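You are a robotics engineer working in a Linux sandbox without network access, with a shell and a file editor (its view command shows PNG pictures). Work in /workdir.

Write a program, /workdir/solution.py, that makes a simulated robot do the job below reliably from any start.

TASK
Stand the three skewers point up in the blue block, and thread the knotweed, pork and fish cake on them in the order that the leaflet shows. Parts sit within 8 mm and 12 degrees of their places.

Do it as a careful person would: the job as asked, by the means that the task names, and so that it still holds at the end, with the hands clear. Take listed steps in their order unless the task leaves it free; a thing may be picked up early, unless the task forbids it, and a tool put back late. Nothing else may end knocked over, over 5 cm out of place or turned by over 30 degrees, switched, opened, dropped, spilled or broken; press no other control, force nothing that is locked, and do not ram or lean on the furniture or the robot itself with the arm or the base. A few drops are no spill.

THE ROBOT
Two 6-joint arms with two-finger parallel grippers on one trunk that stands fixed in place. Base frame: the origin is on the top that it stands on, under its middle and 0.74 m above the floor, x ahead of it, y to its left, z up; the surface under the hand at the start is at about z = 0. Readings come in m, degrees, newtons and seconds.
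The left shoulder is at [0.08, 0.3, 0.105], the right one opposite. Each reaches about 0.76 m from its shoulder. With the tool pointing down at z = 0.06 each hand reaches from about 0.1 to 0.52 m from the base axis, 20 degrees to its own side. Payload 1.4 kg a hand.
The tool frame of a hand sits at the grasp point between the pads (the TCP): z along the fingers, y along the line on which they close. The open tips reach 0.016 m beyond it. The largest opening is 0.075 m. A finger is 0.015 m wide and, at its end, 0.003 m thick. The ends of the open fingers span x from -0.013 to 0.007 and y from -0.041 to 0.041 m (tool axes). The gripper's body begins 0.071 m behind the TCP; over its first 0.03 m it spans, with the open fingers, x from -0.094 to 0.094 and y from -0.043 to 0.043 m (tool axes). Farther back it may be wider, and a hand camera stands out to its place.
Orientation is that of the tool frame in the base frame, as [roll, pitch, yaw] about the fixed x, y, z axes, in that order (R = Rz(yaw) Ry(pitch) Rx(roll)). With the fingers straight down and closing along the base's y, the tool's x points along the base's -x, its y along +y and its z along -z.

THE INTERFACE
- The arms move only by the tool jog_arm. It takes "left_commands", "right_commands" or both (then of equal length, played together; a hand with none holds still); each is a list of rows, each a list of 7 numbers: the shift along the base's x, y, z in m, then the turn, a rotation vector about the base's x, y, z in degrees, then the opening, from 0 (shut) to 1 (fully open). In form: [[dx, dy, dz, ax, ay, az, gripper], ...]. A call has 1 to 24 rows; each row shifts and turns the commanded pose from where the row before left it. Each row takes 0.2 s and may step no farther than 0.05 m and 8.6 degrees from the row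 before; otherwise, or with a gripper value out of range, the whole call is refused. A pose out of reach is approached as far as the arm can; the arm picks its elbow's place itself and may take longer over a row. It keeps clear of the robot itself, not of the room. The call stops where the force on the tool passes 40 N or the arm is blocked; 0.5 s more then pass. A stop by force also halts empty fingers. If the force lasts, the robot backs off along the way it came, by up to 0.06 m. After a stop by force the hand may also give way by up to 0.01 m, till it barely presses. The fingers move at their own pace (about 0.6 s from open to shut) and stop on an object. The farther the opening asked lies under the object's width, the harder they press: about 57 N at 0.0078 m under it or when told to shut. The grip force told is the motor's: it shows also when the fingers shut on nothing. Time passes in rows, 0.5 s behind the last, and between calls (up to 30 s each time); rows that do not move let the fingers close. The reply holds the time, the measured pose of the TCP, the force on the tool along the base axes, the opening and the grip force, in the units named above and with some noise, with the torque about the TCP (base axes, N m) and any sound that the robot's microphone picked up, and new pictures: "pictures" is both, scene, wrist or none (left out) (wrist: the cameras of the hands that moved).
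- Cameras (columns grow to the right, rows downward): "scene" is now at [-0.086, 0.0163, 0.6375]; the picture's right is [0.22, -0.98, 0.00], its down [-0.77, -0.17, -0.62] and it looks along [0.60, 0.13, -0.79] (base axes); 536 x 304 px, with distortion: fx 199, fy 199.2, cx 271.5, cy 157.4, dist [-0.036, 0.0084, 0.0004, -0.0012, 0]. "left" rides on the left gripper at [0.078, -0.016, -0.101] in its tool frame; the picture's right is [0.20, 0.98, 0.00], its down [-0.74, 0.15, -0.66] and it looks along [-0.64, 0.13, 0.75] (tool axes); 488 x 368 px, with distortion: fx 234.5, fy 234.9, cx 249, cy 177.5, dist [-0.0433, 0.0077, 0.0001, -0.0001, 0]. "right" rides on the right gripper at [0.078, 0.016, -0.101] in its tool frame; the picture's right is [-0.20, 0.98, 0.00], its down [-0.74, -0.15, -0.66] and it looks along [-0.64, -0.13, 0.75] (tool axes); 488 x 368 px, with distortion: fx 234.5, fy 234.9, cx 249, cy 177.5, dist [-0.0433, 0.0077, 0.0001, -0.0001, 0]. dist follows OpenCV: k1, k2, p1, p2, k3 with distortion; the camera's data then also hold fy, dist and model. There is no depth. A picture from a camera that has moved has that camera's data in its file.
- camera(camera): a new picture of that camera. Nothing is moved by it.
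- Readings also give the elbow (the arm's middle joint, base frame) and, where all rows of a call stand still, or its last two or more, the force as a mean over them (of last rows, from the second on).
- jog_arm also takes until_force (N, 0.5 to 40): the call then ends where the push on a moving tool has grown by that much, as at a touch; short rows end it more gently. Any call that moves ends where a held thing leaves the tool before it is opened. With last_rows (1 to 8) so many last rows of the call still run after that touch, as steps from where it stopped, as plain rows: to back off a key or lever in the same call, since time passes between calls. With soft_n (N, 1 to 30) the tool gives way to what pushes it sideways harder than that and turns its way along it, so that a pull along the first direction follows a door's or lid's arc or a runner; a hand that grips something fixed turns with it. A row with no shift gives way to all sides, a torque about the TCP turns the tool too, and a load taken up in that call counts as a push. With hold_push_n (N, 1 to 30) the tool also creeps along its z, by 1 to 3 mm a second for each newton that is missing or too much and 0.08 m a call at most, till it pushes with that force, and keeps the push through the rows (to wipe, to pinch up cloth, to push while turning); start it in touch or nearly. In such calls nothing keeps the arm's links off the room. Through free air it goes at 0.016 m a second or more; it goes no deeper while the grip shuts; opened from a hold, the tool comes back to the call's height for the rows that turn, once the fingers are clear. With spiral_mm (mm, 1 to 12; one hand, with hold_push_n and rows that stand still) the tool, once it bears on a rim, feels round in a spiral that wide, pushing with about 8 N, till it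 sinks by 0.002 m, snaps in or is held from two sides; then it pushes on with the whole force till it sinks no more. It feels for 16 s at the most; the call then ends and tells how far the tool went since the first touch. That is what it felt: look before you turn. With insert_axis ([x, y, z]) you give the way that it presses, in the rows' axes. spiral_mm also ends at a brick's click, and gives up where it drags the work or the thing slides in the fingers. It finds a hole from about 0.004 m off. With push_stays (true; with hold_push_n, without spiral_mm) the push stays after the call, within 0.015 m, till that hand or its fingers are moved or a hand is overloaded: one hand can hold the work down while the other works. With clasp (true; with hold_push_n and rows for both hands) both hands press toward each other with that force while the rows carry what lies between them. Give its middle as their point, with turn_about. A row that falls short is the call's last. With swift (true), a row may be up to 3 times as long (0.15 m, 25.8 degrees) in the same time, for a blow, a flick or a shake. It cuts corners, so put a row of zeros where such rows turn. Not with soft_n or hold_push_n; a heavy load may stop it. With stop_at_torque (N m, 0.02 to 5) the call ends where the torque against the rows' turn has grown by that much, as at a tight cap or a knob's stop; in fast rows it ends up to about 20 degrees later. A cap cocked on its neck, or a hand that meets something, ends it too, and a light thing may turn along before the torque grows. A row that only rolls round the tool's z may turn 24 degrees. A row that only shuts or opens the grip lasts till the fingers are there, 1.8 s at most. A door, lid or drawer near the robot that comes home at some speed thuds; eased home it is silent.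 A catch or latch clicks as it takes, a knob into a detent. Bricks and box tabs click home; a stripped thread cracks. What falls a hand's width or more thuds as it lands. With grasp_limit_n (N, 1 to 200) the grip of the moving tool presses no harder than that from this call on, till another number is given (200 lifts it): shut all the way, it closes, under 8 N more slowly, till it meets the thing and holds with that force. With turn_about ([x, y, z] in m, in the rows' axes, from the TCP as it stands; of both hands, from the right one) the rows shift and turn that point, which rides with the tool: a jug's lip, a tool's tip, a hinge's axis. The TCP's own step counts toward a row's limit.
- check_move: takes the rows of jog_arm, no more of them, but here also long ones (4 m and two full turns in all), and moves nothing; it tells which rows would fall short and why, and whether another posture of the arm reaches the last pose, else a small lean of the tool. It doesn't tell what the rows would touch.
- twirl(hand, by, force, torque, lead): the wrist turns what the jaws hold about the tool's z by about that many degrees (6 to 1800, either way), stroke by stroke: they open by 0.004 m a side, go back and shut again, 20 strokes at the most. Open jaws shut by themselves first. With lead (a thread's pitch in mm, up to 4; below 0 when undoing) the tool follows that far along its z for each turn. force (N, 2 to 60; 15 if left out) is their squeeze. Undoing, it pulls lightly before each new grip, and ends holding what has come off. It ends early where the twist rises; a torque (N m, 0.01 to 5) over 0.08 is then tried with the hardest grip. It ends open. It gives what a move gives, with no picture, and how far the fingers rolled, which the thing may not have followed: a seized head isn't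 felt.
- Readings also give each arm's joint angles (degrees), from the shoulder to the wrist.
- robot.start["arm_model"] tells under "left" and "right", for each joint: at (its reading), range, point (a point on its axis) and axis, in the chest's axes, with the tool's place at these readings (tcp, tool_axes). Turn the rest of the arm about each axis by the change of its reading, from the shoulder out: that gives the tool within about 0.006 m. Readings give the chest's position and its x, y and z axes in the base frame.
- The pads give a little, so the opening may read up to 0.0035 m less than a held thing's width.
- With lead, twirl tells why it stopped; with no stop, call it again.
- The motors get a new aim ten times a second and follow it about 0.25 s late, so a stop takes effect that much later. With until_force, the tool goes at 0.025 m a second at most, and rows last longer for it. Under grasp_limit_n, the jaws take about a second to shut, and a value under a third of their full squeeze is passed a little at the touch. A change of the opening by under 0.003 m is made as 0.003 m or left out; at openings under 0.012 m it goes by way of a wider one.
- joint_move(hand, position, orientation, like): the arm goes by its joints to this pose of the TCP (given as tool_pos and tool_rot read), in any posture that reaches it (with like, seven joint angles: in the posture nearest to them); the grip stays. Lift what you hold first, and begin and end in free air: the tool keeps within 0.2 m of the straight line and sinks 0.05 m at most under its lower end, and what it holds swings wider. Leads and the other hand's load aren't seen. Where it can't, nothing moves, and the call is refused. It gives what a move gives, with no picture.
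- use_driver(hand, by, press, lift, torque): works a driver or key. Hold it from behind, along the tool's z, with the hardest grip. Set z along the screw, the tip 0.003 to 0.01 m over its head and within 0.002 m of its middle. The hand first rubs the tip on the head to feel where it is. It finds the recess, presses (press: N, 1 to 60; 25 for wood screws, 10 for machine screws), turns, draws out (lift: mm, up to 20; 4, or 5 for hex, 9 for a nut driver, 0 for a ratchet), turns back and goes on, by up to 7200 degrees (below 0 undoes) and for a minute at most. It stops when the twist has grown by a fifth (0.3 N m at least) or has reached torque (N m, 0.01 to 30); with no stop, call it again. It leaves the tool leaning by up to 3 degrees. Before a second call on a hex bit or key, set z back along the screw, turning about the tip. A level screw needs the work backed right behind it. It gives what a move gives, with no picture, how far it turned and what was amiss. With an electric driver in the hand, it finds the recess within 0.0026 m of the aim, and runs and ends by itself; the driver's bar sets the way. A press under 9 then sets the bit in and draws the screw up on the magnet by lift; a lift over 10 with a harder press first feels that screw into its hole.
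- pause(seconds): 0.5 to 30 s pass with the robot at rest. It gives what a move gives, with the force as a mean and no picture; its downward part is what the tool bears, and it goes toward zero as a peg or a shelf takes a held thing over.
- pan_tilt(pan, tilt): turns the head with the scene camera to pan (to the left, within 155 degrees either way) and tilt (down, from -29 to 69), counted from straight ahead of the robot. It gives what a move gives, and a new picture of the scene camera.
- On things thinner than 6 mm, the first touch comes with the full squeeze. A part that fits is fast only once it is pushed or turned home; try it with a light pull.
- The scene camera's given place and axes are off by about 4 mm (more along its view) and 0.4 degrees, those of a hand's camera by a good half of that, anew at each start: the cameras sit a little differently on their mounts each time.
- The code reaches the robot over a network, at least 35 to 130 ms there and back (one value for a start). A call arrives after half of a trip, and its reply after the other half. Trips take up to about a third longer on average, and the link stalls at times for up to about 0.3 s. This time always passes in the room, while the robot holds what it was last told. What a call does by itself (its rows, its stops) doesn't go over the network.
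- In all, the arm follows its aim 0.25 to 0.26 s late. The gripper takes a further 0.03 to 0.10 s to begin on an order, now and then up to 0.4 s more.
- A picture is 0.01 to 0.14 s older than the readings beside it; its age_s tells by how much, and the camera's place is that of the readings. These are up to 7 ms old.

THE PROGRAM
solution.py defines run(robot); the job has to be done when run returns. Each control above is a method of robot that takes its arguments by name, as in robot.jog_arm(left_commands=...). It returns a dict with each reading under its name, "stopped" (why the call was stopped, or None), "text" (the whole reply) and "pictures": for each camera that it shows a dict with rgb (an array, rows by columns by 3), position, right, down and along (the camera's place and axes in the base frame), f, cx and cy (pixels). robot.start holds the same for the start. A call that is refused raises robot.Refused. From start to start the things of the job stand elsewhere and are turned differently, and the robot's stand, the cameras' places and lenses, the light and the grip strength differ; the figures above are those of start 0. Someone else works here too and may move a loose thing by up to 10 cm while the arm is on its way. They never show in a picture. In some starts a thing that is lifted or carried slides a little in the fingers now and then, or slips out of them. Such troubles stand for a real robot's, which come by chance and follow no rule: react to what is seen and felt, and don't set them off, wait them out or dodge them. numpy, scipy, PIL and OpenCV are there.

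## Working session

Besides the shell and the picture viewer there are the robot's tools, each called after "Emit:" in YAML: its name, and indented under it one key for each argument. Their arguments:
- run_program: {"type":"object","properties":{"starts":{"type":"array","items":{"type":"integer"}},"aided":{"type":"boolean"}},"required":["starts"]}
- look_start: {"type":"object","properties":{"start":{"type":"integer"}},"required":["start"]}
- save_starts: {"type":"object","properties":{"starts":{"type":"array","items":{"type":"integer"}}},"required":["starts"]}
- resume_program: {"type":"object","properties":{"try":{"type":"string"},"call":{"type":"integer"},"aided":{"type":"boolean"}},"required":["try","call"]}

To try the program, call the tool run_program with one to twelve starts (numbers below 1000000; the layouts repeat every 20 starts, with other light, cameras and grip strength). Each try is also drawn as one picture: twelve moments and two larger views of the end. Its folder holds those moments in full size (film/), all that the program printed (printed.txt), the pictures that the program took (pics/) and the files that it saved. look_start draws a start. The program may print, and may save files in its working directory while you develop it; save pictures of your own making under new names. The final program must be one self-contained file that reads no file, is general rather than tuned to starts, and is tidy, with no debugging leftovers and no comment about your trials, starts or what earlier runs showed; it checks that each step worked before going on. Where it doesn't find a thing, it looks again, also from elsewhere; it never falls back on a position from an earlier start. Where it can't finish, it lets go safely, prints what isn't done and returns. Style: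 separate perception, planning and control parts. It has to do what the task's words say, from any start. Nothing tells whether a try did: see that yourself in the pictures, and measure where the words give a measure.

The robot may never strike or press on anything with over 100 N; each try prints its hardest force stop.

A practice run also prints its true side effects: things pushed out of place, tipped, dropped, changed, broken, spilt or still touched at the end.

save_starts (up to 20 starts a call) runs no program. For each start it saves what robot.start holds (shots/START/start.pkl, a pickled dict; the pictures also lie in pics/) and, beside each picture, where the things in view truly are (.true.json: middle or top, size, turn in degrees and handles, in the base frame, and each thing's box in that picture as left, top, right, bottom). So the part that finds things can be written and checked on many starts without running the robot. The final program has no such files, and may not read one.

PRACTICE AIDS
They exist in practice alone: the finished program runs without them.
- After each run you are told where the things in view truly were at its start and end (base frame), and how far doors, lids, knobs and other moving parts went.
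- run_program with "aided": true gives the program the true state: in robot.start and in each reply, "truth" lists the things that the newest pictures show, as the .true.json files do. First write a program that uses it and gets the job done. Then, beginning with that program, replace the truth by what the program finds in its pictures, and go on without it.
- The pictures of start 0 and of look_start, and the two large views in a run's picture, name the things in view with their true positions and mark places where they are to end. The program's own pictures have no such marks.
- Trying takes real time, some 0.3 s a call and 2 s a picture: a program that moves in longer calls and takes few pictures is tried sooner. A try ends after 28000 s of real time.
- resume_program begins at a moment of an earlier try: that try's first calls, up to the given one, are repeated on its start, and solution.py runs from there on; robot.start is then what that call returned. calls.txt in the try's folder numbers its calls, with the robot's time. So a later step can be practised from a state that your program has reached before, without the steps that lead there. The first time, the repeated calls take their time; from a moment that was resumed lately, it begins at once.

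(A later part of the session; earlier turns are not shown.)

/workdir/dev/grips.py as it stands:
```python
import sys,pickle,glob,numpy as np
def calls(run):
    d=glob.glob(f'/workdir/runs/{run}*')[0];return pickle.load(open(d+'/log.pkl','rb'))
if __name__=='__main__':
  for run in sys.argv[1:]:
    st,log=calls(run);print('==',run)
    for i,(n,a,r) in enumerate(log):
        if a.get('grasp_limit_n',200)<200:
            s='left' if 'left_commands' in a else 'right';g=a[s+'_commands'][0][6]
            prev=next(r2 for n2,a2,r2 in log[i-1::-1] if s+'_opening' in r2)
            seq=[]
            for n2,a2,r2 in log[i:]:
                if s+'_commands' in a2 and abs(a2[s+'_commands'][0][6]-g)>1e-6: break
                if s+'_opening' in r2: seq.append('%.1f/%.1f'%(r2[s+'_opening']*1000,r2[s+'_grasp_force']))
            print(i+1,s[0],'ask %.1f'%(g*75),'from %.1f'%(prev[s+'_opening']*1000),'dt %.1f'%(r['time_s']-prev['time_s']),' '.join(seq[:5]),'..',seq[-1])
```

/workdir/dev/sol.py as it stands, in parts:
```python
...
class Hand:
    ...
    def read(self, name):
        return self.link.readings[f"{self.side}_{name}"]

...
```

```bash
cd /workdir; cat dev/src/40_hand.py dev/src/50_job.py
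```

```text
# =========================================================================================
# Control
# =========================================================================================

# Firm things are held with a force. The soft pork is squeezed to a width, as little as will do.
FULL_FORCE = 200
GRIP_FORCES = {"skewer": FULL_FORCE, "knotweed": 7, "fish cake": 4}
PORK_WIDTHS = (0.0236, 0.0229, 0.0222, 0.0212)

# From this depth on, a skewer that is let go drops home by itself
CAUGHT = 0.006


class Link:
    """The robot's calls, and the latest of each reading."""

    def __init__(self, robot):
        self.robot, self.readings = robot, dict(robot.start)

    def call(self, name, **arguments):
        try:
            reply = getattr(self.robot, name)(**arguments)
        except self.robot.Refused as refusal:
            raise Setback(f"the robot refused a call: {refusal}") from refusal
        self.readings.update(reply)
        return reply


class Hand:
    """Moves one arm. Poses given to it are true ones, as far as its model knows them."""

    def __init__(self, link, side):
        self.link, self.side = link, side
        self.model = ArmModel(Chain(link.readings["arm_model"][side], link.readings["chest position"]))
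        self.sight = Picture(side, link.readings["pictures"][side])
        self.sight.hide_behind(carried(self.reading, hand_spheres(side, FULL_OPENING)))
        self.lens = inverse(self.reading) @ self.sight.given
        self.jaws, self.play, self.resting = FULL_OPENING, np.zeros(6), False
        self.margin, self.shunned = WIDE_MARGIN, []

    def read(self, name):
        return self.link.readings[f"{self.side}_{name}"]

    @property
    def reading(self):
        rotation = Rotation.from_euler("xyz", self.read("tool_rot"), degrees=True)
        return frame(rotation.as_matrix(), self.read("tool_pos"))

    @property
    def q(self):
        """The joint angles, from the tool's pose where that agrees: it is read more finely."""
        coarse = np.radians(self.read("joint angles"))[Chain.JOINTS]
        fine = self.model.chain.backward(self.reading)
        return fine if abs(fine - coarse).max() < 3 * DEG else coarse

    @property
    def pose(self):
        return self.model.forward(self.q, self.play)[0]

    @property
    def opening(self):
        return self.read("opening")

    def send(self, twists, passed=(), **options):
        """Plays rows of twists; gives why the arm stopped early, or None."""
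        start, stopped, short = self.q, None, False
        rows = [[*map(float, twist[3:]), *map(float, np.degrees(twist[:3])),
                 float(np.clip(self.jaws / FULL_OPENING, 0, 1))] for twist in twists]
        while rows and not stopped and not short:
            reply = self.link.call("jog_arm", **{f"{self.side}_commands": rows[:24]}, **options)
            stopped, short, rows = reply["stopped"], "out of reach" in reply["text"], rows[24:]
        end = self.q
        self.play = np.clip(self.play + (end - start) / (0.1 * DEG), -1, 1)
        for posture in passed:
            self.play = np.where(abs(end - posture) > 0.6 * DEG, np.sign(end - posture), self.play)
        return stopped

    def follow(self, postures, pace, **options):
        """Moves on through postures, by about pace metres a row, easing off toward the end."""
        self.resting = False
        postures = np.vstack([self.q, postures])
        dense = np.vstack([np.linspace(a, b, int(abs(b - a).max() / (2 * DEG)) + 2)
                           for a, b in zip(postures, postures[1:])])
        poses = self.model.chain.forward(dense)[0]
        twists = np.array([twist_between(a, b) for a, b in zip(poses, poses[1:])])
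        effort = np.r_[0, np.cumsum(np.maximum(length(twists[:, 3:]), 0.22 * length(twists[:, :3])))]
        steps = np.r_[np.ones(int(effort[-1] / pace)), 0.7, 0.3]
        marks = np.r_[0, np.cumsum(steps)] / steps.sum() * effort[-1]
        passed = np.stack([np.interp(marks, effort, angles) for angles in dense.T], -1)
        poses = self.model.chain.forward(passed)[0]
        return self.send([twist_between(a, b) for a, b in zip(poses, poses[1:])], passed, **options)

    def slide(self, goal, pace=0.01, **options):
        """Moves straight to a pose; gives why the arm stopped early, or None."""
        postures = self.model.backward(straight(self.pose, goal, 0.01)[1:], self.play)
        if not np.isfinite(postures).all():
            raise Setback("a pose is out of the arm's reach")
        return self.follow(postures, pace, **options)

    def settle(self, goal, point=(0, 0, 0), within=0.0007, tries=4):
        """Corrects the arm until a point, in tool axes, is where the goal pose has it."""
        for _ in range(tries):
            if length(apply(goal, point) - apply(self.pose, point)) < within:
                break
            self.slide(goal)

    @contextlib.contextmanager
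    def returning_to(self, pose):
        """However the work in a tight place ends, the hand goes straight back out of it."""
        try:
            yield
        finally:
            self.slide(pose, 0.007)
            self.settle(pose, within=0.005, tries=2)

    def set_jaws(self, opening, force=FULL_FORCE):
        self.jaws = opening
        self.send(np.zeros((2, 6)), grasp_limit_n=force)

    def grip(self, kind):
        if kind in GRIP_FORCES:
            self.set_jaws(0, GRIP_FORCES[kind])
            return
        for width in PORK_WIDTHS:
            self.set_jaws(width + 0.007)
            self.set_jaws(width)
            if self.read("grasp_force") > 1.3:
                return

    def has_hold(self, kind):
        if kind == "skewer":
            return 0.001 < self.opening < 2 * SKEWER_RADIUS + 0.003
        width = 2 * RING_SIZE[kind][0]
        return self.read("grasp_force") > 0.5 and width / 2 < self.opening < width + 0.002

    def feel_for_hole(self):
        self.send(np.zeros((4, 6)), hold_push_n=4, spiral_mm=3, insert_axis=[0, 0, -1])

class Job:
    """The steps of the job. Each checks its result and raises Setback if that is wrong."""

    ATTEMPTS = 8

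    def __init__(self, robot):
        self.link = Link(robot)
        self.hands = {side: Hand(self.link, side) for side in SIDES}
        self.world = World(self.hands)
        self.scene, self.trays_checked, self.lost_at = None, False, np.zeros(3)

    # Travelling

    def travel(self, hand, pose):
        """Takes an arm to a pose by a free route, and checks that it has got there."""
        goal = hand.model.backward(pose)
        try:
            for _ in range(2):
                route = transit_space(self.world, hand).route(hand.q, goal, hand.margin)
                stopped = hand.follow(route, 0.025)
                if stopped:
                    raise Setback(f"the {hand.side} arm has stopped: {stopped}")
                if span(hand.q, goal) < 0.015:
                    return
            raise Setback(f"the {hand.side} arm does not get to its goal")
        except Setback:
            hand.shunned.append(np.nan_to_num(goal))
            raise

    def take_post(self, hand, plan, *arguments):
        """Travels to the pose that a plan gives, and plans anew if the arm cannot get there."""
        for _ in range(2):
            with contextlib.suppress(Setback):
                return self.travel(hand, plan(self.world, hand, *arguments))
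            self.check_grip(hand)
        return self.travel(hand, plan(self.world, hand, *arguments))

    def rest(self, *hands):
        for hand in sorted(hands, key=lambda hand: -hand.pose[2, 3]):
            if not hand.resting:
                self.take_post(hand, plan_rest)
                hand.resting = True

    def advance(self, hand, poses):
        """Travels to the first of some poses, with the other arm clear of all of them."""
        other = self.world.other(hand)
        if is_in_the_way(other, hand, poses):
            self.rest(other)
        self.travel(hand, poses[0])

    # Looking

    def shoot(self, hand):
        reply = self.link.call("camera", camera=hand.side)
        return self.world.picture(hand.side, reply["pictures"][hand.side])

    def look(self, hand, touching=False):
        """A picture that has been taken into the survey. An arm that touches is bent by that."""
        picture = self.shoot(hand)
        picture.jitter = JITTER * (8 if touching else 1)
        astray = self.world.track(picture)
        self.world.survey.settle()
        if astray:
            raise Setback(f"the {astray[0]} is not where it was")
        return picture

    def aim(self, hand, plan, *arguments):
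        """Takes an empty hand's camera to a viewpoint, the fingers wide out of its sight."""
        if hand.jaws < FULL_OPENING:
            hand.set_jaws(FULL_OPENING)
        self.take_post(hand, plan, *arguments)

    def view(self, points, distance, direction, earlier=(), side=None):
        """A picture of some points, from another place than the earlier ones."""
        eye = points.mean(0) - distance * unit(direction)
        hand = self.hands[side or ("left" if eye[1] > 0 else "right")]
        self.rest(self.world.other(hand))
        self.aim(hand, plan_view, points, distance, direction, [picture.eye for picture in earlier])
        return self.look(hand)

    def view_from_both_sides(self, points, across):
        """Two pictures that look down at a slant, with and against a level direction."""
        first = self.view(points, 0.24, across - 0.7 * UP)
        return [first, self.view(points, 0.24, -across - 0.7 * UP, [first])]

    def sweep(self):
        """Pictures of the whole table, twice over, beginning where a thing was last lost."""
        spots = np.stack(grid([0.15, 0.33], np.linspace(-0.5, 0.5, 7), [0]), -1)
        spots = spots[np.argsort(length(spots - self.lost_at))]
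        for direction, spot in itertools.product(((0.25, 0, -1), (-0.3, 0.5, -1)), spots):
            with contextlib.suppress(Setback):
                yield self.view(spot + disc(0.09), 0.27, direction)

    # Taking stock

    def overview(self):
        """Finds the large things with the head's camera; tells whether a box had moved."""
        world = self.world
        for pan, tilt in ((0, 55), (20, 50), (-20, 60)):
            reply = self.link.call("pan_tilt", pan=pan, tilt=tilt)
            self.scene = world.picture("scene", reply["pictures"]["scene"])
            with contextlib.suppress(Setback):
                world.find_card(self.scene)
                moved = [world.find_box(self.scene, kind) for kind in BOXES]
                world.track(self.scene)
                return any(moved)
        raise Setback("the leaflet, the block and the holder are not all in sight")

    def calibrate(self, hand, count):
        """Looks at block and holder from postures that differ much, to learn the arm's errors."""
        self.rest(self.world.other(hand))
        used, misfits = [], 0
        while len(used) < count:
            self.aim(hand, plan_novel_view, used)
            if self.world.track(self.shoot(hand)):
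                hand.shunned.append(hand.q)
                misfits += 1
            else:
                used.append(hand.q)
            if misfits > 1:
                raise Setback("the block or the holder is not where it was")
            if len(used) > 1:
                hand.margin = MARGIN

    def read_order(self):
        world, pictures = self.world, []
        for side in SIDES[::-1] * 2:
            facing = -(world.card @ CARD_FACE)[:3, 2]
            pictures.append(self.view(drawn_rings(world.card), 0.25, facing, pictures, side))
            order = world.read_card(pictures[-1])
            if order:
                runs_left = world.carrier("block")[1, 0] > 0
                world.stacks = [Stack(wanted) for wanted in (order[::-1] if runs_left else order)]
                return
        raise Setback("the leaflet could not be read")

    def scan_trays(self):
        """Finds the trays, and the rings in and around them."""
        world = self.world
        for kind in HEAP_KINDS:
            known = [place_of(world.trays[kind])] if kind in world.trays else []
            middle = world.trays[kind][:3, 3] if known else find_heap(self.scene, kind)
            pictures = []
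            for shift in (0.02, -0.02):
                pictures.append(self.view(middle + disc(0.07) + (shift, 0, 0), 0.27, (0.25, 0, -1)))
                world.note_rings(pictures[-1])
                near = [ring.local[:3, 3] for ring in world.loose(*RING_SIZE)
                        if length(ring.local[:3, 3] - middle) < 0.13]
                middle = np.mean(near, 0) if len(near) > 2 else middle
            world.trays[kind] = find_tray(pictures, known + [(*middle[:2], np.pi / 2)])
        self.trays_checked = True

    def take_stock(self):
        """After a setback: draws the arms back and finds again what may have moved."""
        self.trays_checked = False
        for hand in self.hands.values():
            self.check_grip(hand)
        self.rest(*self.hands.values())
        if self.overview():
            for hand in self.hands.values():
                if not self.world.held(hand):
                    self.calibrate(hand, 1)

    # Taking and carrying

    def holding(self):
        return next((hand for hand in self.hands.values() if self.world.held(hand)), None)

    def strike_off(self, thing):
        """Takes a thing out of the books until it is seen again."""
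        self.lost_at = self.world.pose(thing)[:3, 3]
        self.world.things.remove(thing)

    def check_grip(self, hand):
        thing = self.world.held(hand)
        if thing and not hand.has_hold(thing.kind):
            self.strike_off(thing)

    def insist_on_grip(self, hand):
        self.check_grip(hand)
        if not self.world.held(hand):
            raise Setback("the fingers have lost their load")

    def approach(self, pick):
        """Brings the open hand over a thing and looks at it."""
        goal = self.world.pose(pick.thing) @ pick.grasp
        pick.hand.set_jaws(pick.opening)
        self.advance(pick.hand, np.array([shifted(goal, UP * pick.lift), goal]))
        return self.look(pick.hand)

    @contextlib.contextmanager
    def grasping(self, pick, goal):
        """Goes down and grips a thing; lifts it afterward."""
        hand, thing = pick.hand, pick.thing
        hand.settle(shifted(goal, UP * (pick.lift - 0.012)))
        with hand.returning_to(shifted(goal, UP * pick.lift)):
            hand.slide(goal, 0.008)
            hand.settle(goal, PAD, 0.001, 2)
            if length(apply(hand.pose, PAD) - apply(goal, PAD)) > 0.0045:
                raise Setback(f"the fingers do not get down to the {thing.kind}")
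            hand.grip(thing.kind)
            if not hand.has_hold(thing.kind):
                hand.set_jaws(pick.opening)
                self.strike_off(thing)
                raise Setback(f"the fingers have missed the {thing.kind}")
            thing.seat = seated(thing.kind, inverse(hand.pose) @ self.world.pose(thing))
            thing.on, thing.local, thing.source = hand.side, thing.seat, hand.pose
            yield
        self.insist_on_grip(hand)

    def put_back(self, hand):
        """Sets a ring down in a tray, or a skewer where it was taken."""
        thing = self.world.held(hand)
        goal = thing.source if thing.kind == "skewer" else plan_set_down(self.world, hand)
        above = shifted(goal, UP * RING_LIFT)
        self.advance(hand, np.array([above, goal]))
        hand.settle(shifted(goal, 0.015 * UP))
        with hand.returning_to(above):
            hand.slide(shifted(goal, 0.001 * UP), 0.005, until_force=8)
            hand.set_jaws(hand.opening + RING_RELEASE)
            self.strike_off(thing)

    def bring(self, hand, poses, points):
        """Carries a thing to the first of some poses, and posts the other hand to watch there."""
        self.advance(hand, poses)
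        self.aim(self.world.other(hand), plan_watch, poses[1:], points)

    def look_at_work(self, hand, touching=False):
        """Sees with both cameras how a thing sits in the fingers; gives the pictures."""
        self.insist_on_grip(hand)
        thing = self.world.held(hand)
        pictures, seat = [self.look(hand, touching), self.look(self.world.other(hand))], thing.seat
        if self.world.note_held(pictures, hand) < POOR_MATCH:
            raise Setback(f"the {thing.kind} is not to be seen in the fingers")
        if length(twist_between(seat, thing.seat)[:3]) > 10 * DEG:
            raise Setback(f"the {thing.kind} has turned in the fingers")
        return pictures

    # The skewers

    def find_skewer(self):
        """Looks for a missing skewer in the slots, and then all over the table."""
        world = self.world
        for box in filter(world.free_slots, BOXES):
            corners = np.stack(grid([-0.06, 0.06], [0], [0.04, 0.15]), -1)
            pose = world.carrier(box)
            pictures = self.view_from_both_sides(apply(pose, corners), pose[:3, 1])
            if any(world.note_planted(pictures, box, in_slot(box, slot)[0])
                   for slot in world.free_slots(box)):
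                return
        for picture in self.sweep():
            skewer = world.lying_skewer(picture)
            if skewer:
                ends = apply(skewer.local, skewer.extent()[0])
                across = np.cross(skewer.local[:3, 2], UP)
                if world.note_lying([picture, *self.view_from_both_sides(ends, across)], skewer):
                    return
        raise Setback("a skewer is missing")

    def fetch_skewer(self):
        world = self.world
        pick = plan_skewer_pick(world)
        hand, skewer, picture = pick.hand, pick.thing, self.approach(pick)
        home = upright(skewer) if skewer.on == "holder" else None
        if home is not None and world.note_standing([picture], skewer) < GOOD_MATCH:
            self.strike_off(skewer)
            raise Setback("a skewer is not where it was")
        with self.grasping(pick, world.pose(skewer) @ pick.grasp):
            if home is not None:
                self.draw_out(hand, home)
        return hand

    def draw_out(self, hand, home):
        """Rights a gripped skewer in its slot, and draws it out without the holder."""
        world, skewer = self.world, self.world.held(hand)
        righted = world.carrier("holder") @ home @ inverse(skewer.seat)
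        hand.slide(shifted(righted, 0.003 * UP))
        before = world.holder_match(self.shoot(hand))
        hand.slide(shifted(righted, 0.026 * UP), 0.004)
        risen = world.holder_match(self.shoot(hand)) < 0.55 * before
        world.survey.loosen("holder", [0.002, 0.002, 1.5 * DEG])
        if risen:
            hand.slide(righted, 0.003)
            hand.set_jaws(SKEWER_OPENING)
            skewer.on, skewer.local = "holder", home
            raise Setback("the holder comes up with the skewer")

    def plant(self, hand, plan):
        """Stands the held skewer in a slot."""
        world, skewer = self.world, self.world.held(hand)
        full = BOX_SIZE[plan.box][2] - SLOT_FLOOR[plan.box]

        def mouth():
            return shifted(world.carrier(plan.box) @ plan.local, UP * full)

        def tool_at(height, twist=0):
            return shifted(mouth(), UP * height) @ on_table(0, 0, twist) @ inverse(skewer.local)

        def foot():
            return apply(inverse(mouth()), world.pose(skewer)[:3, 3])

        def align(twist):
            world.note_twist(self.look_at_work(hand), skewer)
            for height in (0.008, 0.004, 0.004, 0.004, 0.004):
                hand.settle(tool_at(height, twist), skewer.local[:3, 3], 0.0004)
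                self.look_at_work(hand)
                if length(foot()[:2]) < 0.0007 and foot()[2] < 0.006:
                    break

        def depth_reached():
            world.survey.loosen(plan.box, [0.0005, 0.0005, 0.3 * DEG])
            self.look_at_work(hand, touching=True)
            return -foot()[2]

        def sink():
            depth = -foot()[2]
            for stage in (0.008, 0.017, full + 0.001):
                if depth < stage - 0.003:
                    hand.slide(shifted(hand.pose, UP * (depth - stage)), 0.003)
                    depth = depth_reached()
                if depth < stage - 0.006:
                    break
            if depth < CAUGHT and length(foot()[:2]) < 0.0018:
                hand.feel_for_hole()
                depth = depth_reached()
            return depth

        self.bring(hand, np.array([tool_at(height) for height in (0.025, 0.01, -full)]),
                   apply(mouth(), np.outer([0.002, 0.015, 0.03, 0.06], UP)))
        for twist in (0, 0, 4, -4, 7, -7):
            align(twist * DEG)
            with hand.returning_to(tool_at(0.012)):
                if sink() >= CAUGHT:
                    hand.set_jaws(SKEWER_OPENING)
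                    self.strike_off(skewer)
                    break
        else:
            raise Setback("the skewer does not go into its slot")
        hand.slide(shifted(hand.pose, UP * (plan.local[2, 3] + OVER_POINT - hand.pose[2, 3])))
        pictures = [self.look(eye) for eye in self.hands.values()]
        if not world.note_planted(pictures, plan.box, plan.local):
            raise Setback("the skewer does not stand in its slot")

    def stand_skewer(self):
        world = self.world
        if world.lacks_skewer() and not self.holding():
            self.find_skewer()
        if world.free_slots("block"):
            hand = self.holding() or self.fetch_skewer()
            plan = self.plan_or_put_back(hand, plan_planting, BOXES)
            self.plant(hand, plan)
            if plan.box != "block":
                raise Setback("the skewer needs another grip")

    def plan_or_put_back(self, hand, plan, *arguments):
        try:
            return plan(self.world, hand, *arguments)
        except Setback:
            self.put_back(hand)
            raise

    # The rings

    def find_ring(self, kind):
        """Makes sure that a loose ring of a kind is known, if need be by a search."""
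        if not self.trays_checked:
            self.scan_trays()
        pictures = self.sweep()
        while not self.world.supply(kind):
            picture = next(pictures, None)
            if picture is None:
                raise Setback(f"a piece of {kind} is missing")
            self.world.note_rings(picture)

    def fetch_ring(self, stack, kind):
        world = self.world
        self.find_ring(kind)
        for _ in range(4):
            pick = plan_ring_pick(world, stack, kind)
            ring, planned = pick.thing, pick.thing.local
            world.note_rings(self.approach(pick))
            if ring not in world.loose(kind):
                break
            goal = adjust_ring_pick(world, pick, planned)
            if goal is not None:
                with self.grasping(pick, goal):
                    return pick.hand
        raise Setback(f"the {kind} is not as it was")

    def holds_next_ring(self, stack):
        """Takes a close look whether a ring that was let go or lost is on its stack."""
        points = apply(self.world.pose(stack.skewer), disc(0.015) + UP * (stack.top() + 0.011))
        pictures = self.view_from_both_sides(points, self.world.carrier("block")[:3, 1])
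        stack.unsure = False
        return self.world.note_threaded(pictures, stack, 0.4)

    def thread_ring(self, stack):
        world, kind = self.world, stack.wanted[len(stack.rings)]
        if stack.unsure and not self.holding() and self.holds_next_ring(stack):
            return
        hand = self.holding() or self.fetch_ring(stack, kind)
        ring, radius = world.held(hand), RING_SIZE[kind][0]
        way = self.plan_or_put_back(hand, plan_held_threading, stack)

        def tool_at(local, above=0.0):
            held = frame(ring.seat[:3, :3], ring.local[:3, 3])
            return shifted(world.pose(stack.skewer) @ local @ inverse(held), UP * above)

        def middle():
            return apply(inverse(world.pose(stack.skewer)), world.pose(ring)[:3, 3])

        points = np.vstack([way.over[:3, 3] + disc(radius)[::2] - 0.008 * UP,
                            np.outer(SKEWER_LENGTH - np.array([0, 0.005, 0.015, 0.025]), UP)])
        stack.unsure = True
        self.bring(hand, np.array([tool_at(way.over, 0.012), tool_at(way.over), tool_at(way.down)]),
                   apply(world.pose(stack.skewer), points))
        hand.slide(tool_at(way.over))
        for allowed in (0.0013, 0.0013, 0.0015, 0.0018, 0.0022, 0.0025):
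            if world.note_standing(self.look_at_work(hand), stack.skewer) < POOR_MATCH:
                raise Setback("the skewer is not to be seen")
            if length(middle()[:2]) < allowed:
                break
            hand.settle(tool_at(way.over), ring.local[:3, 3])
        else:
            raise Setback(f"the {kind} does not come to rest over the point")
        with hand.returning_to(tool_at(way.over, 0.012)):
            hand.slide(tool_at(way.down), 0.004)
            self.look_at_work(hand)
            if length(middle()[:2]) > 0.007 or middle()[2] > SKEWER_LENGTH - 0.005:
                raise Setback(f"the {kind} has missed the point")
            hand.set_jaws(2 * radius + RING_RELEASE)
            self.strike_off(ring)
        pictures = [self.look(eye) for eye in self.hands.values()]
        if not world.note_threaded(pictures, stack, 0.4) and not self.holds_next_ring(stack):
            raise Setback(f"the {kind} is not on its stack")

    # The whole job

    def attempt(self, step, *arguments):
        """Tries a step until it works, each time with other postures than those that failed."""
        for hand in self.hands.values():
            hand.shunned.clear()
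        for attempt in range(self.ATTEMPTS):
            try:
                if attempt:
                    self.take_stock()
                return step(*arguments)
            except Setback as setback:
                print(f"Setback: {setback}.")
                for hand in self.hands.values():
                    hand.shunned += [] if hand.resting else [hand.q]
        raise Setback("a step has failed too often")

    def carry_out(self):
        world, hands = self.world, self.hands.values()
        self.overview()
        world.things = [Thing("skewer", "holder", in_slot("holder", i)[0]) for i in range(SKEWERS)]
        self.attempt(self.take_stock)
        for hand in hands:
            self.attempt(self.calibrate, hand, 6)
        self.attempt(self.read_order)
        self.attempt(self.scan_trays)
        while world.free_slots("block"):
            self.attempt(self.stand_skewer)
        for _, stack in itertools.product(range(LAYERS), world.stacks):
            self.attempt(self.thread_ring, stack)
        self.attempt(self.rest, *hands)

    def give_up(self):
        """Sets down what is held, draws back and tells what is left to do."""
        world, hand = self.world, self.holding()
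        with contextlib.suppress(Setback):
            if hand and world.held(hand).kind == "skewer":
                self.plant(hand, plan_planting(world, hand, ["holder"]))
        with contextlib.suppress(Setback):
            if self.holding():
                self.put_back(hand)
        with contextlib.suppress(Setback):
            if world.things:
                self.rest(*self.hands.values())
        missing = [kind for stack in world.stacks for kind in stack.wanted[len(stack.rings):]]
        print(f"Not done: {len(world.free_slots('block'))} skewers are not in the block; not threaded:",
              ", ".join(missing) if world.stacks else "all")


def run(robot):
    job = Job(robot)
    try:
        job.carry_out()
        print("Done.")
    except Setback as setback:
        print(f"Giving up: {setback}.")
        job.give_up()
```

```bash
cd /workdir; cat runs/017_start19/printed.txt | wc; (dmesg 2>/dev/null | tail -5); cat /sys/fs/cgroup/memory.events /sys/fs/cgroup/memory.max /sys/fs/cgroup/memory.peak 2>/dev/null; ls -la runs/017_start9/*.pkl
cat > dev/pork.py <<'E'
import sys,pickle,glob,numpy as np
from grips import calls
for run in sys.argv[1:]:
    st,log=calls(run);print('==',run)
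    notes=open(glob.glob(f'/workdir/runs/{run}*')[0]+'/notes.txt').read().split('\n')
    for l in notes:
        if 'PICK' in l and 'pork' in l:
            a=int(l[1:l.index(']')]);s=l.split()[2];seq=[];on=False
            for i in range(a,len(log)):
                n,ar,r=log[i]
                if s+'_commands' in ar:
                    g=ar[s+'_commands'][0][6]*75
                    if g<24.5: on=True
                    if on and g>33: break
                    if on: seq.append('%s%.1f/%.1f'%('[%.1f]'%g if 'grasp_limit_n' in ar else '',r[s+'_opening']*1000,r[s+'_grasp_force']))
            print(a,s[0],' '.join(seq))
E
cd dev; python3 pork.py 017_start9 017_start13 017_start17 017_start12 017_start14 017_start16 017_start18 017_start15 017_start3
```

```text
      0       0       0
-rw-r--r-- 1 agent agent 153612570 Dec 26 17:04 runs/017_start9/fits.pkl
-rw-r--r-- 1 agent agent 109000905 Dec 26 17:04 runs/017_start9/log.pkl
-rw-r--r-- 1 agent agent     63283 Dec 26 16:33 runs/017_start9/post.pkl
== 017_start9
261 r [23.6]22.2/2.2 22.2/2.8 22.2/2.6 22.2/2.4 22.2/2.4 22.2/2.1
431 r [23.6]22.4/3.1 22.4/2.7 22.4/3.1 22.4/2.9 22.4/2.9
487 r [23.6]21.9/2.9 24.9/0.0 24.9/0.0
512 r [23.6]23.6/0.2 [29.9]29.6/0.1 [22.9]22.6/0.1 [29.2]29.6/0.1 [22.2]22.6/0.1 [28.2]28.7/0.1 [21.2]21.7/0.0
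545 r [23.6]23.6/0.0 [29.9]29.6/0.0 [22.9]22.6/0.0 [29.2]29.6/0.0 [22.2]22.6/0.0 [28.2]28.7/0.0 [21.2]21.7/0.2
578 r [23.6]22.6/2.0 22.6/2.4 22.6/2.5 22.6/2.8 22.6/2.3 22.6/2.3 22.6/2.6 22.6/2.6 22.6/2.3
== 017_start13
283 r [23.6]23.2/3.1 23.0/2.7 23.0/2.9 23.0/2.8 23.0/3.0
482 r [23.6]23.7/0.0 [29.9]29.9/0.1 [22.9]22.8/0.0 [29.2]28.8/0.1 [22.2]21.9/0.0 [28.2]27.8/0.1 [21.2]21.2/1.5 21.2/1.5 21.2/1.7 21.2/1.7 21.2/2.1 21.2/2.7 21.2/2.0 21.2/2.1 21.2/2.0 21.2/2.3 21.2/2.1 21.2/2.4 21.2/1.8 21.2/1.7 21.2/2.1 21.2/2.1
567 r [23.6]23.0/2.4 23.0/1.9 23.0/2.8 23.0/2.1 23.0/3.3 23.0/2.3
== 017_start17
191 r [23.6]23.4/1.9 23.4/2.1 23.4/2.7 23.4/2.3 23.4/2.9 23.4/2.4 23.4/2.0 23.4/2.5 23.4/2.3
370 r [23.6]24.0/0.1 [29.9]30.0/0.0 [22.9]23.1/0.0 [29.2]29.1/0.0 [22.2]22.2/0.0 [28.2]28.2/0.1 [21.2]21.3/1.1 21.3/1.5 21.3/1.3 21.3/0.9 21.3/0.9 21.3/0.8 21.3/1.4 21.3/1.4 21.3/1.6 21.3/1.3
499 r [23.6]24.0/1.8 24.0/1.9 24.0/2.0 24.0/2.1 24.0/2.0 24.0/2.1 24.0/1.5 24.0/1.8 24.0/2.2 24.0/2.2 24.0/1.6 24.0/2.2
== 017_start12
212 r [23.6]22.1/2.3 22.1/2.8 22.1/2.5 22.1/2.7 22.1/2.6 22.1/2.2 22.1/2.2 22.1/2.4
407 r [23.6]22.5/1.8 22.5/2.6 22.5/2.4 22.5/2.4 22.5/1.9 22.5/2.5
521 r [23.6]23.9/1.8 23.9/1.5 23.9/1.4 23.9/2.1 23.9/2.3 23.9/1.7 23.9/1.6 23.9/1.8
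== 017_start14
279 r [23.6]22.3/1.9 22.3/1.8 22.3/2.6 22.3/2.1 22.3/2.0 22.3/1.9 22.3/2.6 22.3/2.4 22.3/1.9 22.3/2.5
453 r [23.6]22.7/3.0 22.7/3.0 22.7/3.8 22.7/3.1 22.7/3.0
505 r [23.6]24.1/1.9 23.9/1.0 24.1/3.0 24.1/3.4 24.1/3.5 24.1/3.2 24.1/2.9 24.1/2.7 24.1/3.2 24.1/2.9 24.1/3.0 24.1/3.1 24.1/3.1
== 017_start16
278 r [23.6]23.0/3.4 23.0/3.5 23.0/3.8 23.0/3.9 23.0/4.3 23.0/3.8
454 r [23.6]23.0/1.9 22.7/1.9 22.7/1.4 22.7/1.5 22.7/1.6 22.7/2.0 22.7/1.4 22.7/1.5 22.7/2.0
518 r [23.6]22.7/3.1 22.7/3.5 22.7/3.5 22.7/3.0 22.7/3.3 22.7/3.2
== 017_start18
172 r [23.6]23.7/3.3 23.7/2.9 23.7/2.2 23.7/2.7 23.7/3.1 23.7/2.5 23.7/2.3 23.7/2.7 23.7/2.5 23.7/2.9
346 r [23.6]23.0/2.0 23.0/1.5 23.0/1.6 23.0/1.8 23.0/0.8 23.0/1.3 23.0/1.7 23.0/1.5 23.0/1.5
462 r [23.6]22.4/4.4 22.4/4.8 22.4/4.2 22.4/4.7 22.4/4.9
== 017_start15
202 r [23.6]22.0/2.2 22.0/2.3 22.0/3.0 22.0/2.2 22.0/2.6 22.0/2.0 22.0/2.4 22.0/1.7 22.0/2.4 22.0/2.0 22.0/2.6 22.0/2.7 22.0/2.1 22.0/2.4
406 r [23.6]22.0/2.9 22.0/2.6 22.0/2.7 22.0/2.9 22.0/3.4
518 r [23.6]22.6/4.2 22.6/4.1 22.6/3.9 22.6/3.8 22.6/3.7
== 017_start3
180 r [23.6]22.8/3.4 22.8/3.2 22.8/3.6 22.8/3.2 22.8/2.8 22.8/3.7 22.8/3.3 22.8/2.9
350 r [23.6]22.8/4.0 22.8/3.2 22.4/1.8 22.4/2.3 22.4/1.8
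464 r [23.6]24.1/3.5 24.5/3.8 24.1/3.7 24.1/4.1 24.1/3.9 24.1/4.1
```

```bash
cd /workdir/dev; sed -n '/^\[482\]/,/^\[520\]/p' ../runs/017_start13/notes.txt | cut -c1-220 | head -30; python3 - <<'E'
from grips import calls
import numpy as np
st,log=calls('017_start13')
for i in range(482,502):
    n,a,r=log[i]
    rows=a.get('right_commands')
    print(i+1,n,{k:v for k,v in a.items() if 'commands' not in k},len(rows) if rows else '', '%.1f'%(rows[0][6]*75) if rows else '',r.get('time_s'),r.get('right_tool_pos'),r.get('right_wrist_force'),r.get('right_opening'),r.get('right_grasp_force'),r.get('stopped'))
    if 'truth' in r and r['truth']:
        print('    ',[t for t in r['truth'] if 'pork roll'==t.get('name',t.get('what'))] or r['truth'][0])
E
```

```text
[482]   stack True m 0.59 [-0.4  0.7 99.3]
[482] PICK right pork [ 291.4 -319.3   12. ] tilt 30 az -84 rating 0.0206 open 0.039 m 0.68
[500]   grasped 0.0212 1.5
[506]   watcher [308.  162.8 200.1] tilt 51 az -11 dist 225 worker tilt 32 az 31 down to 107
[509]   held pork m 0.72 tool [-1.3  0.7 12.4] ang -33.0 block [ 62.3   7.5 177.8] lean [ 2.  -0.5]  F [1.7, 3.1, 3.2] op 0.0212 1.7
[509]   stand m 0.73 tip [ 61.7   0.4 156.9]
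[514]   held pork m 0.78 tool [-0.4  1.9 12.3] ang -33.3 block [ 62.7   1.6 177.5] lean [ 1.6 -2.6]  F [0.3, 0.0, 0.3] op 0.0212 2.0
[514]   stand m 0.75 tip [ 61.6   0.3 156.6]
[520]   held pork m 0.76 tool [-1.3  0.2 12.4] ang -33.6 block [ 60.4  -1.  178.5] lean [ 1.7 -2.7]  F [-0.1, -0.3, -1.1] op 0.0212 2.1
483 jog_arm {'grasp_limit_n': 200} 2 39.0 823.5 [0.4053, -0.0625, 0.1603] [0.7, -0.3, -0.2] 0.0389 0.1 None
     [{'name': 'pork roll', 'centre': [0.262, -0.208, 0.012], 'size': [0.027, 0.027, 0.022], 'yaw': -89.0, 'tilt': 0, 'foot_top_z': [0.001, 0.023]}, {'name': 'pork roll', 'centre': [0.319, 0.044, 0.051], 'size': [0.027, 0.027, 0.022], 'yaw': -105.0, 'tilt': 0, 'foot_top_z': [0.04, 0.062]}, {'name': 'pork roll', 'centre': [0.295, -0.319, 0.012], 'size': [0.027, 0.027, 0.022], 'yaw': -108.0, 'tilt': 0, 'foot_top_z': [0.001, 0.023]}]
484 jog_arm {} 18 39.0 827.8 [0.295, -0.3138, 0.0645] [-1.6, -1.9, -1.2] 0.0389 0.1 None
     [{'name': 'pork roll', 'centre': [0.262, -0.208, 0.012], 'size': [0.027, 0.027, 0.022], 'yaw': -89.0, 'tilt': 0, 'foot_top_z': [0.001, 0.023]}, {'name': 'pork roll', 'centre': [0.319, 0.044, 0.051], 'size': [0.027, 0.027, 0.022], 'yaw': -105.0, 'tilt': 0, 'foot_top_z': [0.04, 0.062]}, {'name': 'pork roll', 'centre': [0.295, -0.319, 0.012], 'size': [0.027, 0.027, 0.022], 'yaw': -108.0, 'tilt': 0, 'foot_top_z': [0.001, 0.023]}]
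485 camera {'camera': 'right'}   None None None None None None
     [{'name': 'pork roll', 'centre': [0.262, -0.208, 0.012], 'size': [0.027, 0.027, 0.022], 'yaw': -89.0, 'tilt': 0, 'foot_top_z': [0.001, 0.023]}, {'name': 'pork roll', 'centre': [0.319, 0.044, 0.051], 'size': [0.027, 0.027, 0.022], 'yaw': -105.0, 'tilt': 0, 'foot_top_z': [0.04, 0.062]}, {'name': 'pork roll', 'centre': [0.295, -0.319, 0.012], 'size': [0.027, 0.027, 0.022], 'yaw': -108.0, 'tilt': 0, 'foot_top_z': [0.001, 0.023]}]
486 jog_arm {} 3 39.0 829.5 [0.2948, -0.3127, 0.0565] [0.2, 0.6, -0.3] 0.0389 0.1 None
     [{'name': 'pork roll', 'centre': [0.262, -0.208, 0.012], 'size': [0.027, 0.027, 0.022], 'yaw': -89.0, 'tilt': 0, 'foot_top_z': [0.001, 0.023]}, {'name': 'pork roll', 'centre': [0.319, 0.044, 0.051], 'size': [0.027, 0.027, 0.022], 'yaw': -105.0, 'tilt': 0, 'foot_top_z': [0.04, 0.062]}, {'name': 'pork roll', 'centre': [0.295, -0.319, 0.012], 'size': [0.027, 0.027, 0.022], 'yaw': -108.0, 'tilt': 0, 'foot_top_z': [0.001, 0.023]}]
487 jog_arm {} 2 39.0 830.5 [0.2952, -0.3127, 0.0533] [2.3, 1.5, 1.2] 0.0389 0.2 None
     [{'name': 'pork roll', 'centre': [0.262, -0.208, 0.012], 'size': [0.027, 0.027, 0.022], 'yaw': -89.0, 'tilt': 0, 'foot_top_z': [0.001, 0.023]}, {'name': 'pork roll', 'centre': [0.319, 0.044, 0.051], 'size': [0.027, 0.027, 0.022], 'yaw': -105.0, 'tilt': 0, 'foot_top_z': [0.04, 0.062]}, {'name': 'pork roll', 'centre': [0.295, -0.319, 0.012], 'size': [0.027, 0.027, 0.022], 'yaw': -108.0, 'tilt': 0, 'foot_top_z': [0.001, 0.023]}]
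488 jog_arm {} 2 39.0 831.6 [0.2935, -0.3127, 0.0532] [1.6, 0.8, 0.8] 0.0389 0.1 None
     [{'name': 'pork roll', 'centre': [0.262, -0.208, 0.012], 'size': [0.027, 0.027, 0.022], 'yaw': -89.0, 'tilt': 0, 'foot_top_z': [0.001, 0.023]}, {'name': 'pork roll', 'centre': [0.319, 0.044, 0.051], 'size': [0.027, 0.027, 0.022], 'yaw': -105.0, 'tilt': 0, 'foot_top_z': [0.04, 0.062]}, {'name': 'pork roll', 'centre': [0.295, -0.319, 0.012], 'size': [0.027, 0.027, 0.022], 'yaw': -108.0, 'tilt': 0, 'foot_top_z': [0.001, 0.023]}]
489 jog_arm {} 2 39.0 832.7 [0.2931, -0.3117, 0.0534] [-1.5, -0.8, -0.4] 0.0389 0.1 None
     [{'name': 'pork roll', 'centre': [0.262, -0.208, 0.012], 'size': [0.027, 0.027, 0.022], 'yaw': -89.0, 'tilt': 0, 'foot_top_z': [0.001, 0.023]}, {'name': 'pork roll', 'centre': [0.319, 0.044, 0.051], 'size': [0.027, 0.027, 0.022], 'yaw': -105.0, 'tilt': 0, 'foot_top_z': [0.04, 0.062]}, {'name': 'pork roll', 'centre': [0.295, -0.319, 0.012], 'size': [0.027, 0.027, 0.022], 'yaw': -108.0, 'tilt': 0, 'foot_top_z': [0.001, 0.023]}]
490 jog_arm {} 6 39.0 834.5 [0.2959, -0.3131, 0.0222] [-0.3, 0.2, 1.1] 0.0389 0.0 None
     [{'name': 'pork roll', 'centre': [0.262, -0.208, 0.012], 'size': [0.027, 0.027, 0.022], 'yaw': -89.0, 'tilt': 0, 'foot_top_z': [0.001, 0.023]}, {'name': 'pork roll', 'centre': [0.319, 0.044, 0.051], 'size': [0.027, 0.027, 0.022], 'yaw': -105.0, 'tilt': 0, 'foot_top_z': [0.04, 0.062]}, {'name': 'pork roll', 'centre': [0.295, -0.319, 0.012], 'size': [0.027, 0.027, 0.022], 'yaw': -108.0, 'tilt': 0, 'foot_top_z': [0.001, 0.023]}]
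491 jog_arm {} 2 39.0 835.6 [0.2933, -0.3129, 0.0192] [-0.3, -0.9, -0.1] 0.0389 0.0 None
     [{'name': 'pork roll', 'centre': [0.262, -0.208, 0.012], 'size': [0.027, 0.027, 0.022], 'yaw': -89.0, 'tilt': 0, 'foot_top_z': [0.001, 0.023]}, {'name': 'pork roll', 'centre': [0.319, 0.044, 0.051], 'size': [0.027, 0.027, 0.022], 'yaw': -105.0, 'tilt': 0, 'foot_top_z': [0.04, 0.062]}, {'name': 'pork roll', 'centre': [0.295, -0.319, 0.012], 'size': [0.027, 0.027, 0.022], 'yaw': -108.0, 'tilt': 0, 'foot_top_z': [0.001, 0.023]}]
492 jog_arm {} 2 39.0 836.6 [0.2939, -0.3136, 0.0201] [-0.9, -0.3, 0.3] 0.0389 0.0 None
     [{'name': 'pork roll', 'centre': [0.262, -0.208, 0.012], 'size': [0.027, 0.027, 0.022], 'yaw': -89.0, 'tilt': 0, 'foot_top_z': [0.001, 0.023]}, {'name': 'pork roll', 'centre': [0.319, 0.044, 0.051], 'size': [0.027, 0.027, 0.022], 'yaw': -105.0, 'tilt': 0, 'foot_top_z': [0.04, 0.062]}, {'name': 'pork roll', 'centre': [0.295, -0.319, 0.012], 'size': [0.027, 0.027, 0.022], 'yaw': -108.0, 'tilt': 0, 'foot_top_z': [0.001, 0.023]}]
493 jog_arm {'grasp_limit_n': 200} 2 30.6 837.7 [0.2945, -0.3134, 0.0212] [-0.2, 1.0, 0.6] 0.0308 0.1 None
     [{'name': 'pork roll', 'centre': [0.262, -0.208, 0.012], 'size': [0.027, 0.027, 0.022], 'yaw': -89.0, 'tilt': 0, 'foot_top_z': [0.001, 0.023]}, {'name': 'pork roll', 'centre': [0.319, 0.044, 0.051], 'size': [0.027, 0.027, 0.022], 'yaw': -105.0, 'tilt': 0, 'foot_top_z': [0.04, 0.062]}, {'name': 'pork roll', 'centre': [0.295, -0.319, 0.012], 'size': [0.027, 0.027, 0.022], 'yaw': -108.0, 'tilt': 0, 'foot_top_z': [0.001, 0.023]}]
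494 jog_arm {'grasp_limit_n': 200} 2 23.6 839.4 [0.2945, -0.3139, 0.0215] [-0.3, 0.5, -1.4] 0.0237 0.0 None
     [{'name': 'pork roll', 'centre': [0.262, -0.208, 0.012], 'size': [0.027, 0.027, 0.022], 'yaw': -89.0, 'tilt': 0, 'foot_top_z': [0.001, 0.023]}, {'name': 'pork roll', 'centre': [0.319, 0.044, 0.051], 'size': [0.027, 0.027, 0.022], 'yaw': -105.0, 'tilt': 0, 'foot_top_z': [0.04, 0.062]}, {'name': 'pork roll', 'centre': [0.295, -0.319, 0.012], 'size': [0.027, 0.027, 0.022], 'yaw': -106.0, 'tilt': 0, 'foot_top_z': [0.001, 0.023]}]
495 jog_arm {'grasp_limit_n': 200} 2 29.9 840.5 [0.2945, -0.3137, 0.0215] [0.0, 0.3, -0.1] 0.0299 0.1 None
     [{'name': 'pork roll', 'centre': [0.262, -0.208, 0.012], 'size': [0.027, 0.027, 0.022], 'yaw': -89.0, 'tilt': 0, 'foot_top_z': [0.001, 0.023]}, {'name': 'pork roll', 'centre': [0.319, 0.044, 0.051], 'size': [0.027, 0.027, 0.022], 'yaw': -105.0, 'tilt': 0, 'foot_top_z': [0.04, 0.062]}, {'name': 'pork roll', 'centre': [0.295, -0.319, 0.012], 'size': [0.027, 0.027, 0.022], 'yaw': -106.0, 'tilt': 0, 'foot_top_z': [0.001, 0.023]}]
496 jog_arm {'grasp_limit_n': 200} 2 22.9 841.8 [0.2945, -0.3136, 0.0215] [0.3, 0.2, -0.5] 0.0228 0.0 None
     [{'name': 'pork roll', 'centre': [0.262, -0.208, 0.012], 'size': [0.027, 0.027, 0.022], 'yaw': -89.0, 'tilt': 0, 'foot_top_z': [0.001, 0.023]}, {'name': 'pork roll', 'centre': [0.319, 0.044, 0.051], 'size': [0.027, 0.027, 0.022], 'yaw': -105.0, 'tilt': 0, 'foot_top_z': [0.04, 0.062]}, {'name': 'pork roll', 'centre': [0.295, -0.319, 0.012], 'size': [0.027, 0.027, 0.022], 'yaw': -106.0, 'tilt': 0, 'foot_top_z': [0.001, 0.023]}]
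497 jog_arm {'grasp_limit_n': 200} 2 29.2 842.8 [0.2945, -0.3136, 0.0215] [0.6, -0.1, 0.4] 0.0288 0.1 None
     [{'name': 'pork roll', 'centre': [0.262, -0.208, 0.012], 'size': [0.027, 0.027, 0.022], 'yaw': -89.0, 'tilt': 0, 'foot_top_z': [0.001, 0.023]}, {'name': 'pork roll', 'centre': [0.319, 0.044, 0.051], 'size': [0.027, 0.027, 0.022], 'yaw': -105.0, 'tilt': 0, 'foot_top_z': [0.04, 0.062]}, {'name': 'pork roll', 'centre': [0.295, -0.319, 0.012], 'size': [0.027, 0.027, 0.022], 'yaw': -106.0, 'tilt': 0, 'foot_top_z': [0.001, 0.023]}]
498 jog_arm {'grasp_limit_n': 200} 2 22.2 844.0 [0.2945, -0.3135, 0.0215] [-0.3, 0.4, 0.4] 0.0219 0.0 None
     [{'name': 'pork roll', 'centre': [0.262, -0.208, 0.012], 'size': [0.027, 0.027, 0.022], 'yaw': -89.0, 'tilt': 0, 'foot_top_z': [0.001, 0.023]}, {'name': 'pork roll', 'centre': [0.319, 0.044, 0.051], 'size': [0.027, 0.027, 0.022], 'yaw': -105.0, 'tilt': 0, 'foot_top_z': [0.04, 0.062]}, {'name': 'pork roll', 'centre': [0.295, -0.319, 0.012], 'size': [0.027, 0.027, 0.022], 'yaw': -106.0, 'tilt': 0, 'foot_top_z': [0.001, 0.023]}]
499 jog_arm {'grasp_limit_n': 200} 2 28.2 845.1 [0.2945, -0.3135, 0.0215] [0.4, 0.8, 0.3] 0.0278 0.1 None
     [{'name': 'pork roll', 'centre': [0.262, -0.208, 0.012], 'size': [0.027, 0.027, 0.022], 'yaw': -89.0, 'tilt': 0, 'foot_top_z': [0.001, 0.023]}, {'name': 'pork roll', 'centre': [0.319, 0.044, 0.051], 'size': [0.027, 0.027, 0.022], 'yaw': -105.0, 'tilt': 0, 'foot_top_z': [0.04, 0.062]}, {'name': 'pork roll', 'centre': [0.295, -0.319, 0.012], 'size': [0.027, 0.027, 0.022], 'yaw': -106.0, 'tilt': 0, 'foot_top_z': [0.001, 0.023]}]
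500 jog_arm {'grasp_limit_n': 200} 2 21.2 846.4 [0.2945, -0.3135, 0.0215] [-0.8, 0.0, -0.1] 0.0212 1.5 None
     [{'name': 'pork roll', 'centre': [0.262, -0.208, 0.012], 'size': [0.027, 0.027, 0.022], 'yaw': -89.0, 'tilt': 0, 'foot_top_z': [0.001, 0.023]}, {'name': 'pork roll', 'centre': [0.319, 0.044, 0.051], 'size': [0.027, 0.027, 0.022], 'yaw': -105.0, 'tilt': 0, 'foot_top_z': [0.04, 0.062]}, {'name': 'pork roll', 'centre': [0.295, -0.319, 0.012], 'size': [0.027, 0.027, 0.022], 'yaw': -106.0, 'tilt': 0, 'foot_top_z': [0.001, 0.023]}]
501 jog_arm {} 8 21.2 848.6 [0.2928, -0.3133, 0.0657] [0.2, 0.1, -0.6] 0.0212 1.5 None
     [{'name': 'pork roll', 'centre': [0.262, -0.208, 0.012], 'size': [0.027, 0.027, 0.022], 'yaw': -89.0, 'tilt': 0, 'foot_top_z': [0.001, 0.023]}, {'name': 'pork roll', 'centre': [0.319, 0.044, 0.051], 'size': [0.027, 0.027, 0.022], 'yaw': -105.0, 'tilt': 0, 'foot_top_z': [0.04, 0.062]}, {'name': 'pork roll', 'centre': [0.293, -0.318, 0.056], 'size': [0.027, 0.027, 0.022], 'yaw': -106.0, 'tilt': 0, 'foot_top_z': [0.045, 0.067]}]
502 jog_arm {}   854.4 [0.293, -0.313, 0.0658] [0.1, 0.4, -0.9] 0.0212 1.9 None
     [{'name': 'pork roll', 'centre': [0.262, -0.208, 0.012], 'size': [0.027, 0.027, 0.022], 'yaw': -89.0, 'tilt': 0, 'foot_top_z': [0.001, 0.023]}, {'name': 'pork roll', 'centre': [0.319, 0.044, 0.051], 'size': [0.027, 0.027, 0.022], 'yaw': -105.0, 'tilt': 0, 'foot_top_z': [0.04, 0.062]}, {'name': 'pork roll', 'centre': [0.294, -0.318, 0.057], 'size': [0.027, 0.027, 0.022], 'yaw': -106.0, 'tilt': 0, 'foot_top_z': [0.045, 0.068]}]
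```

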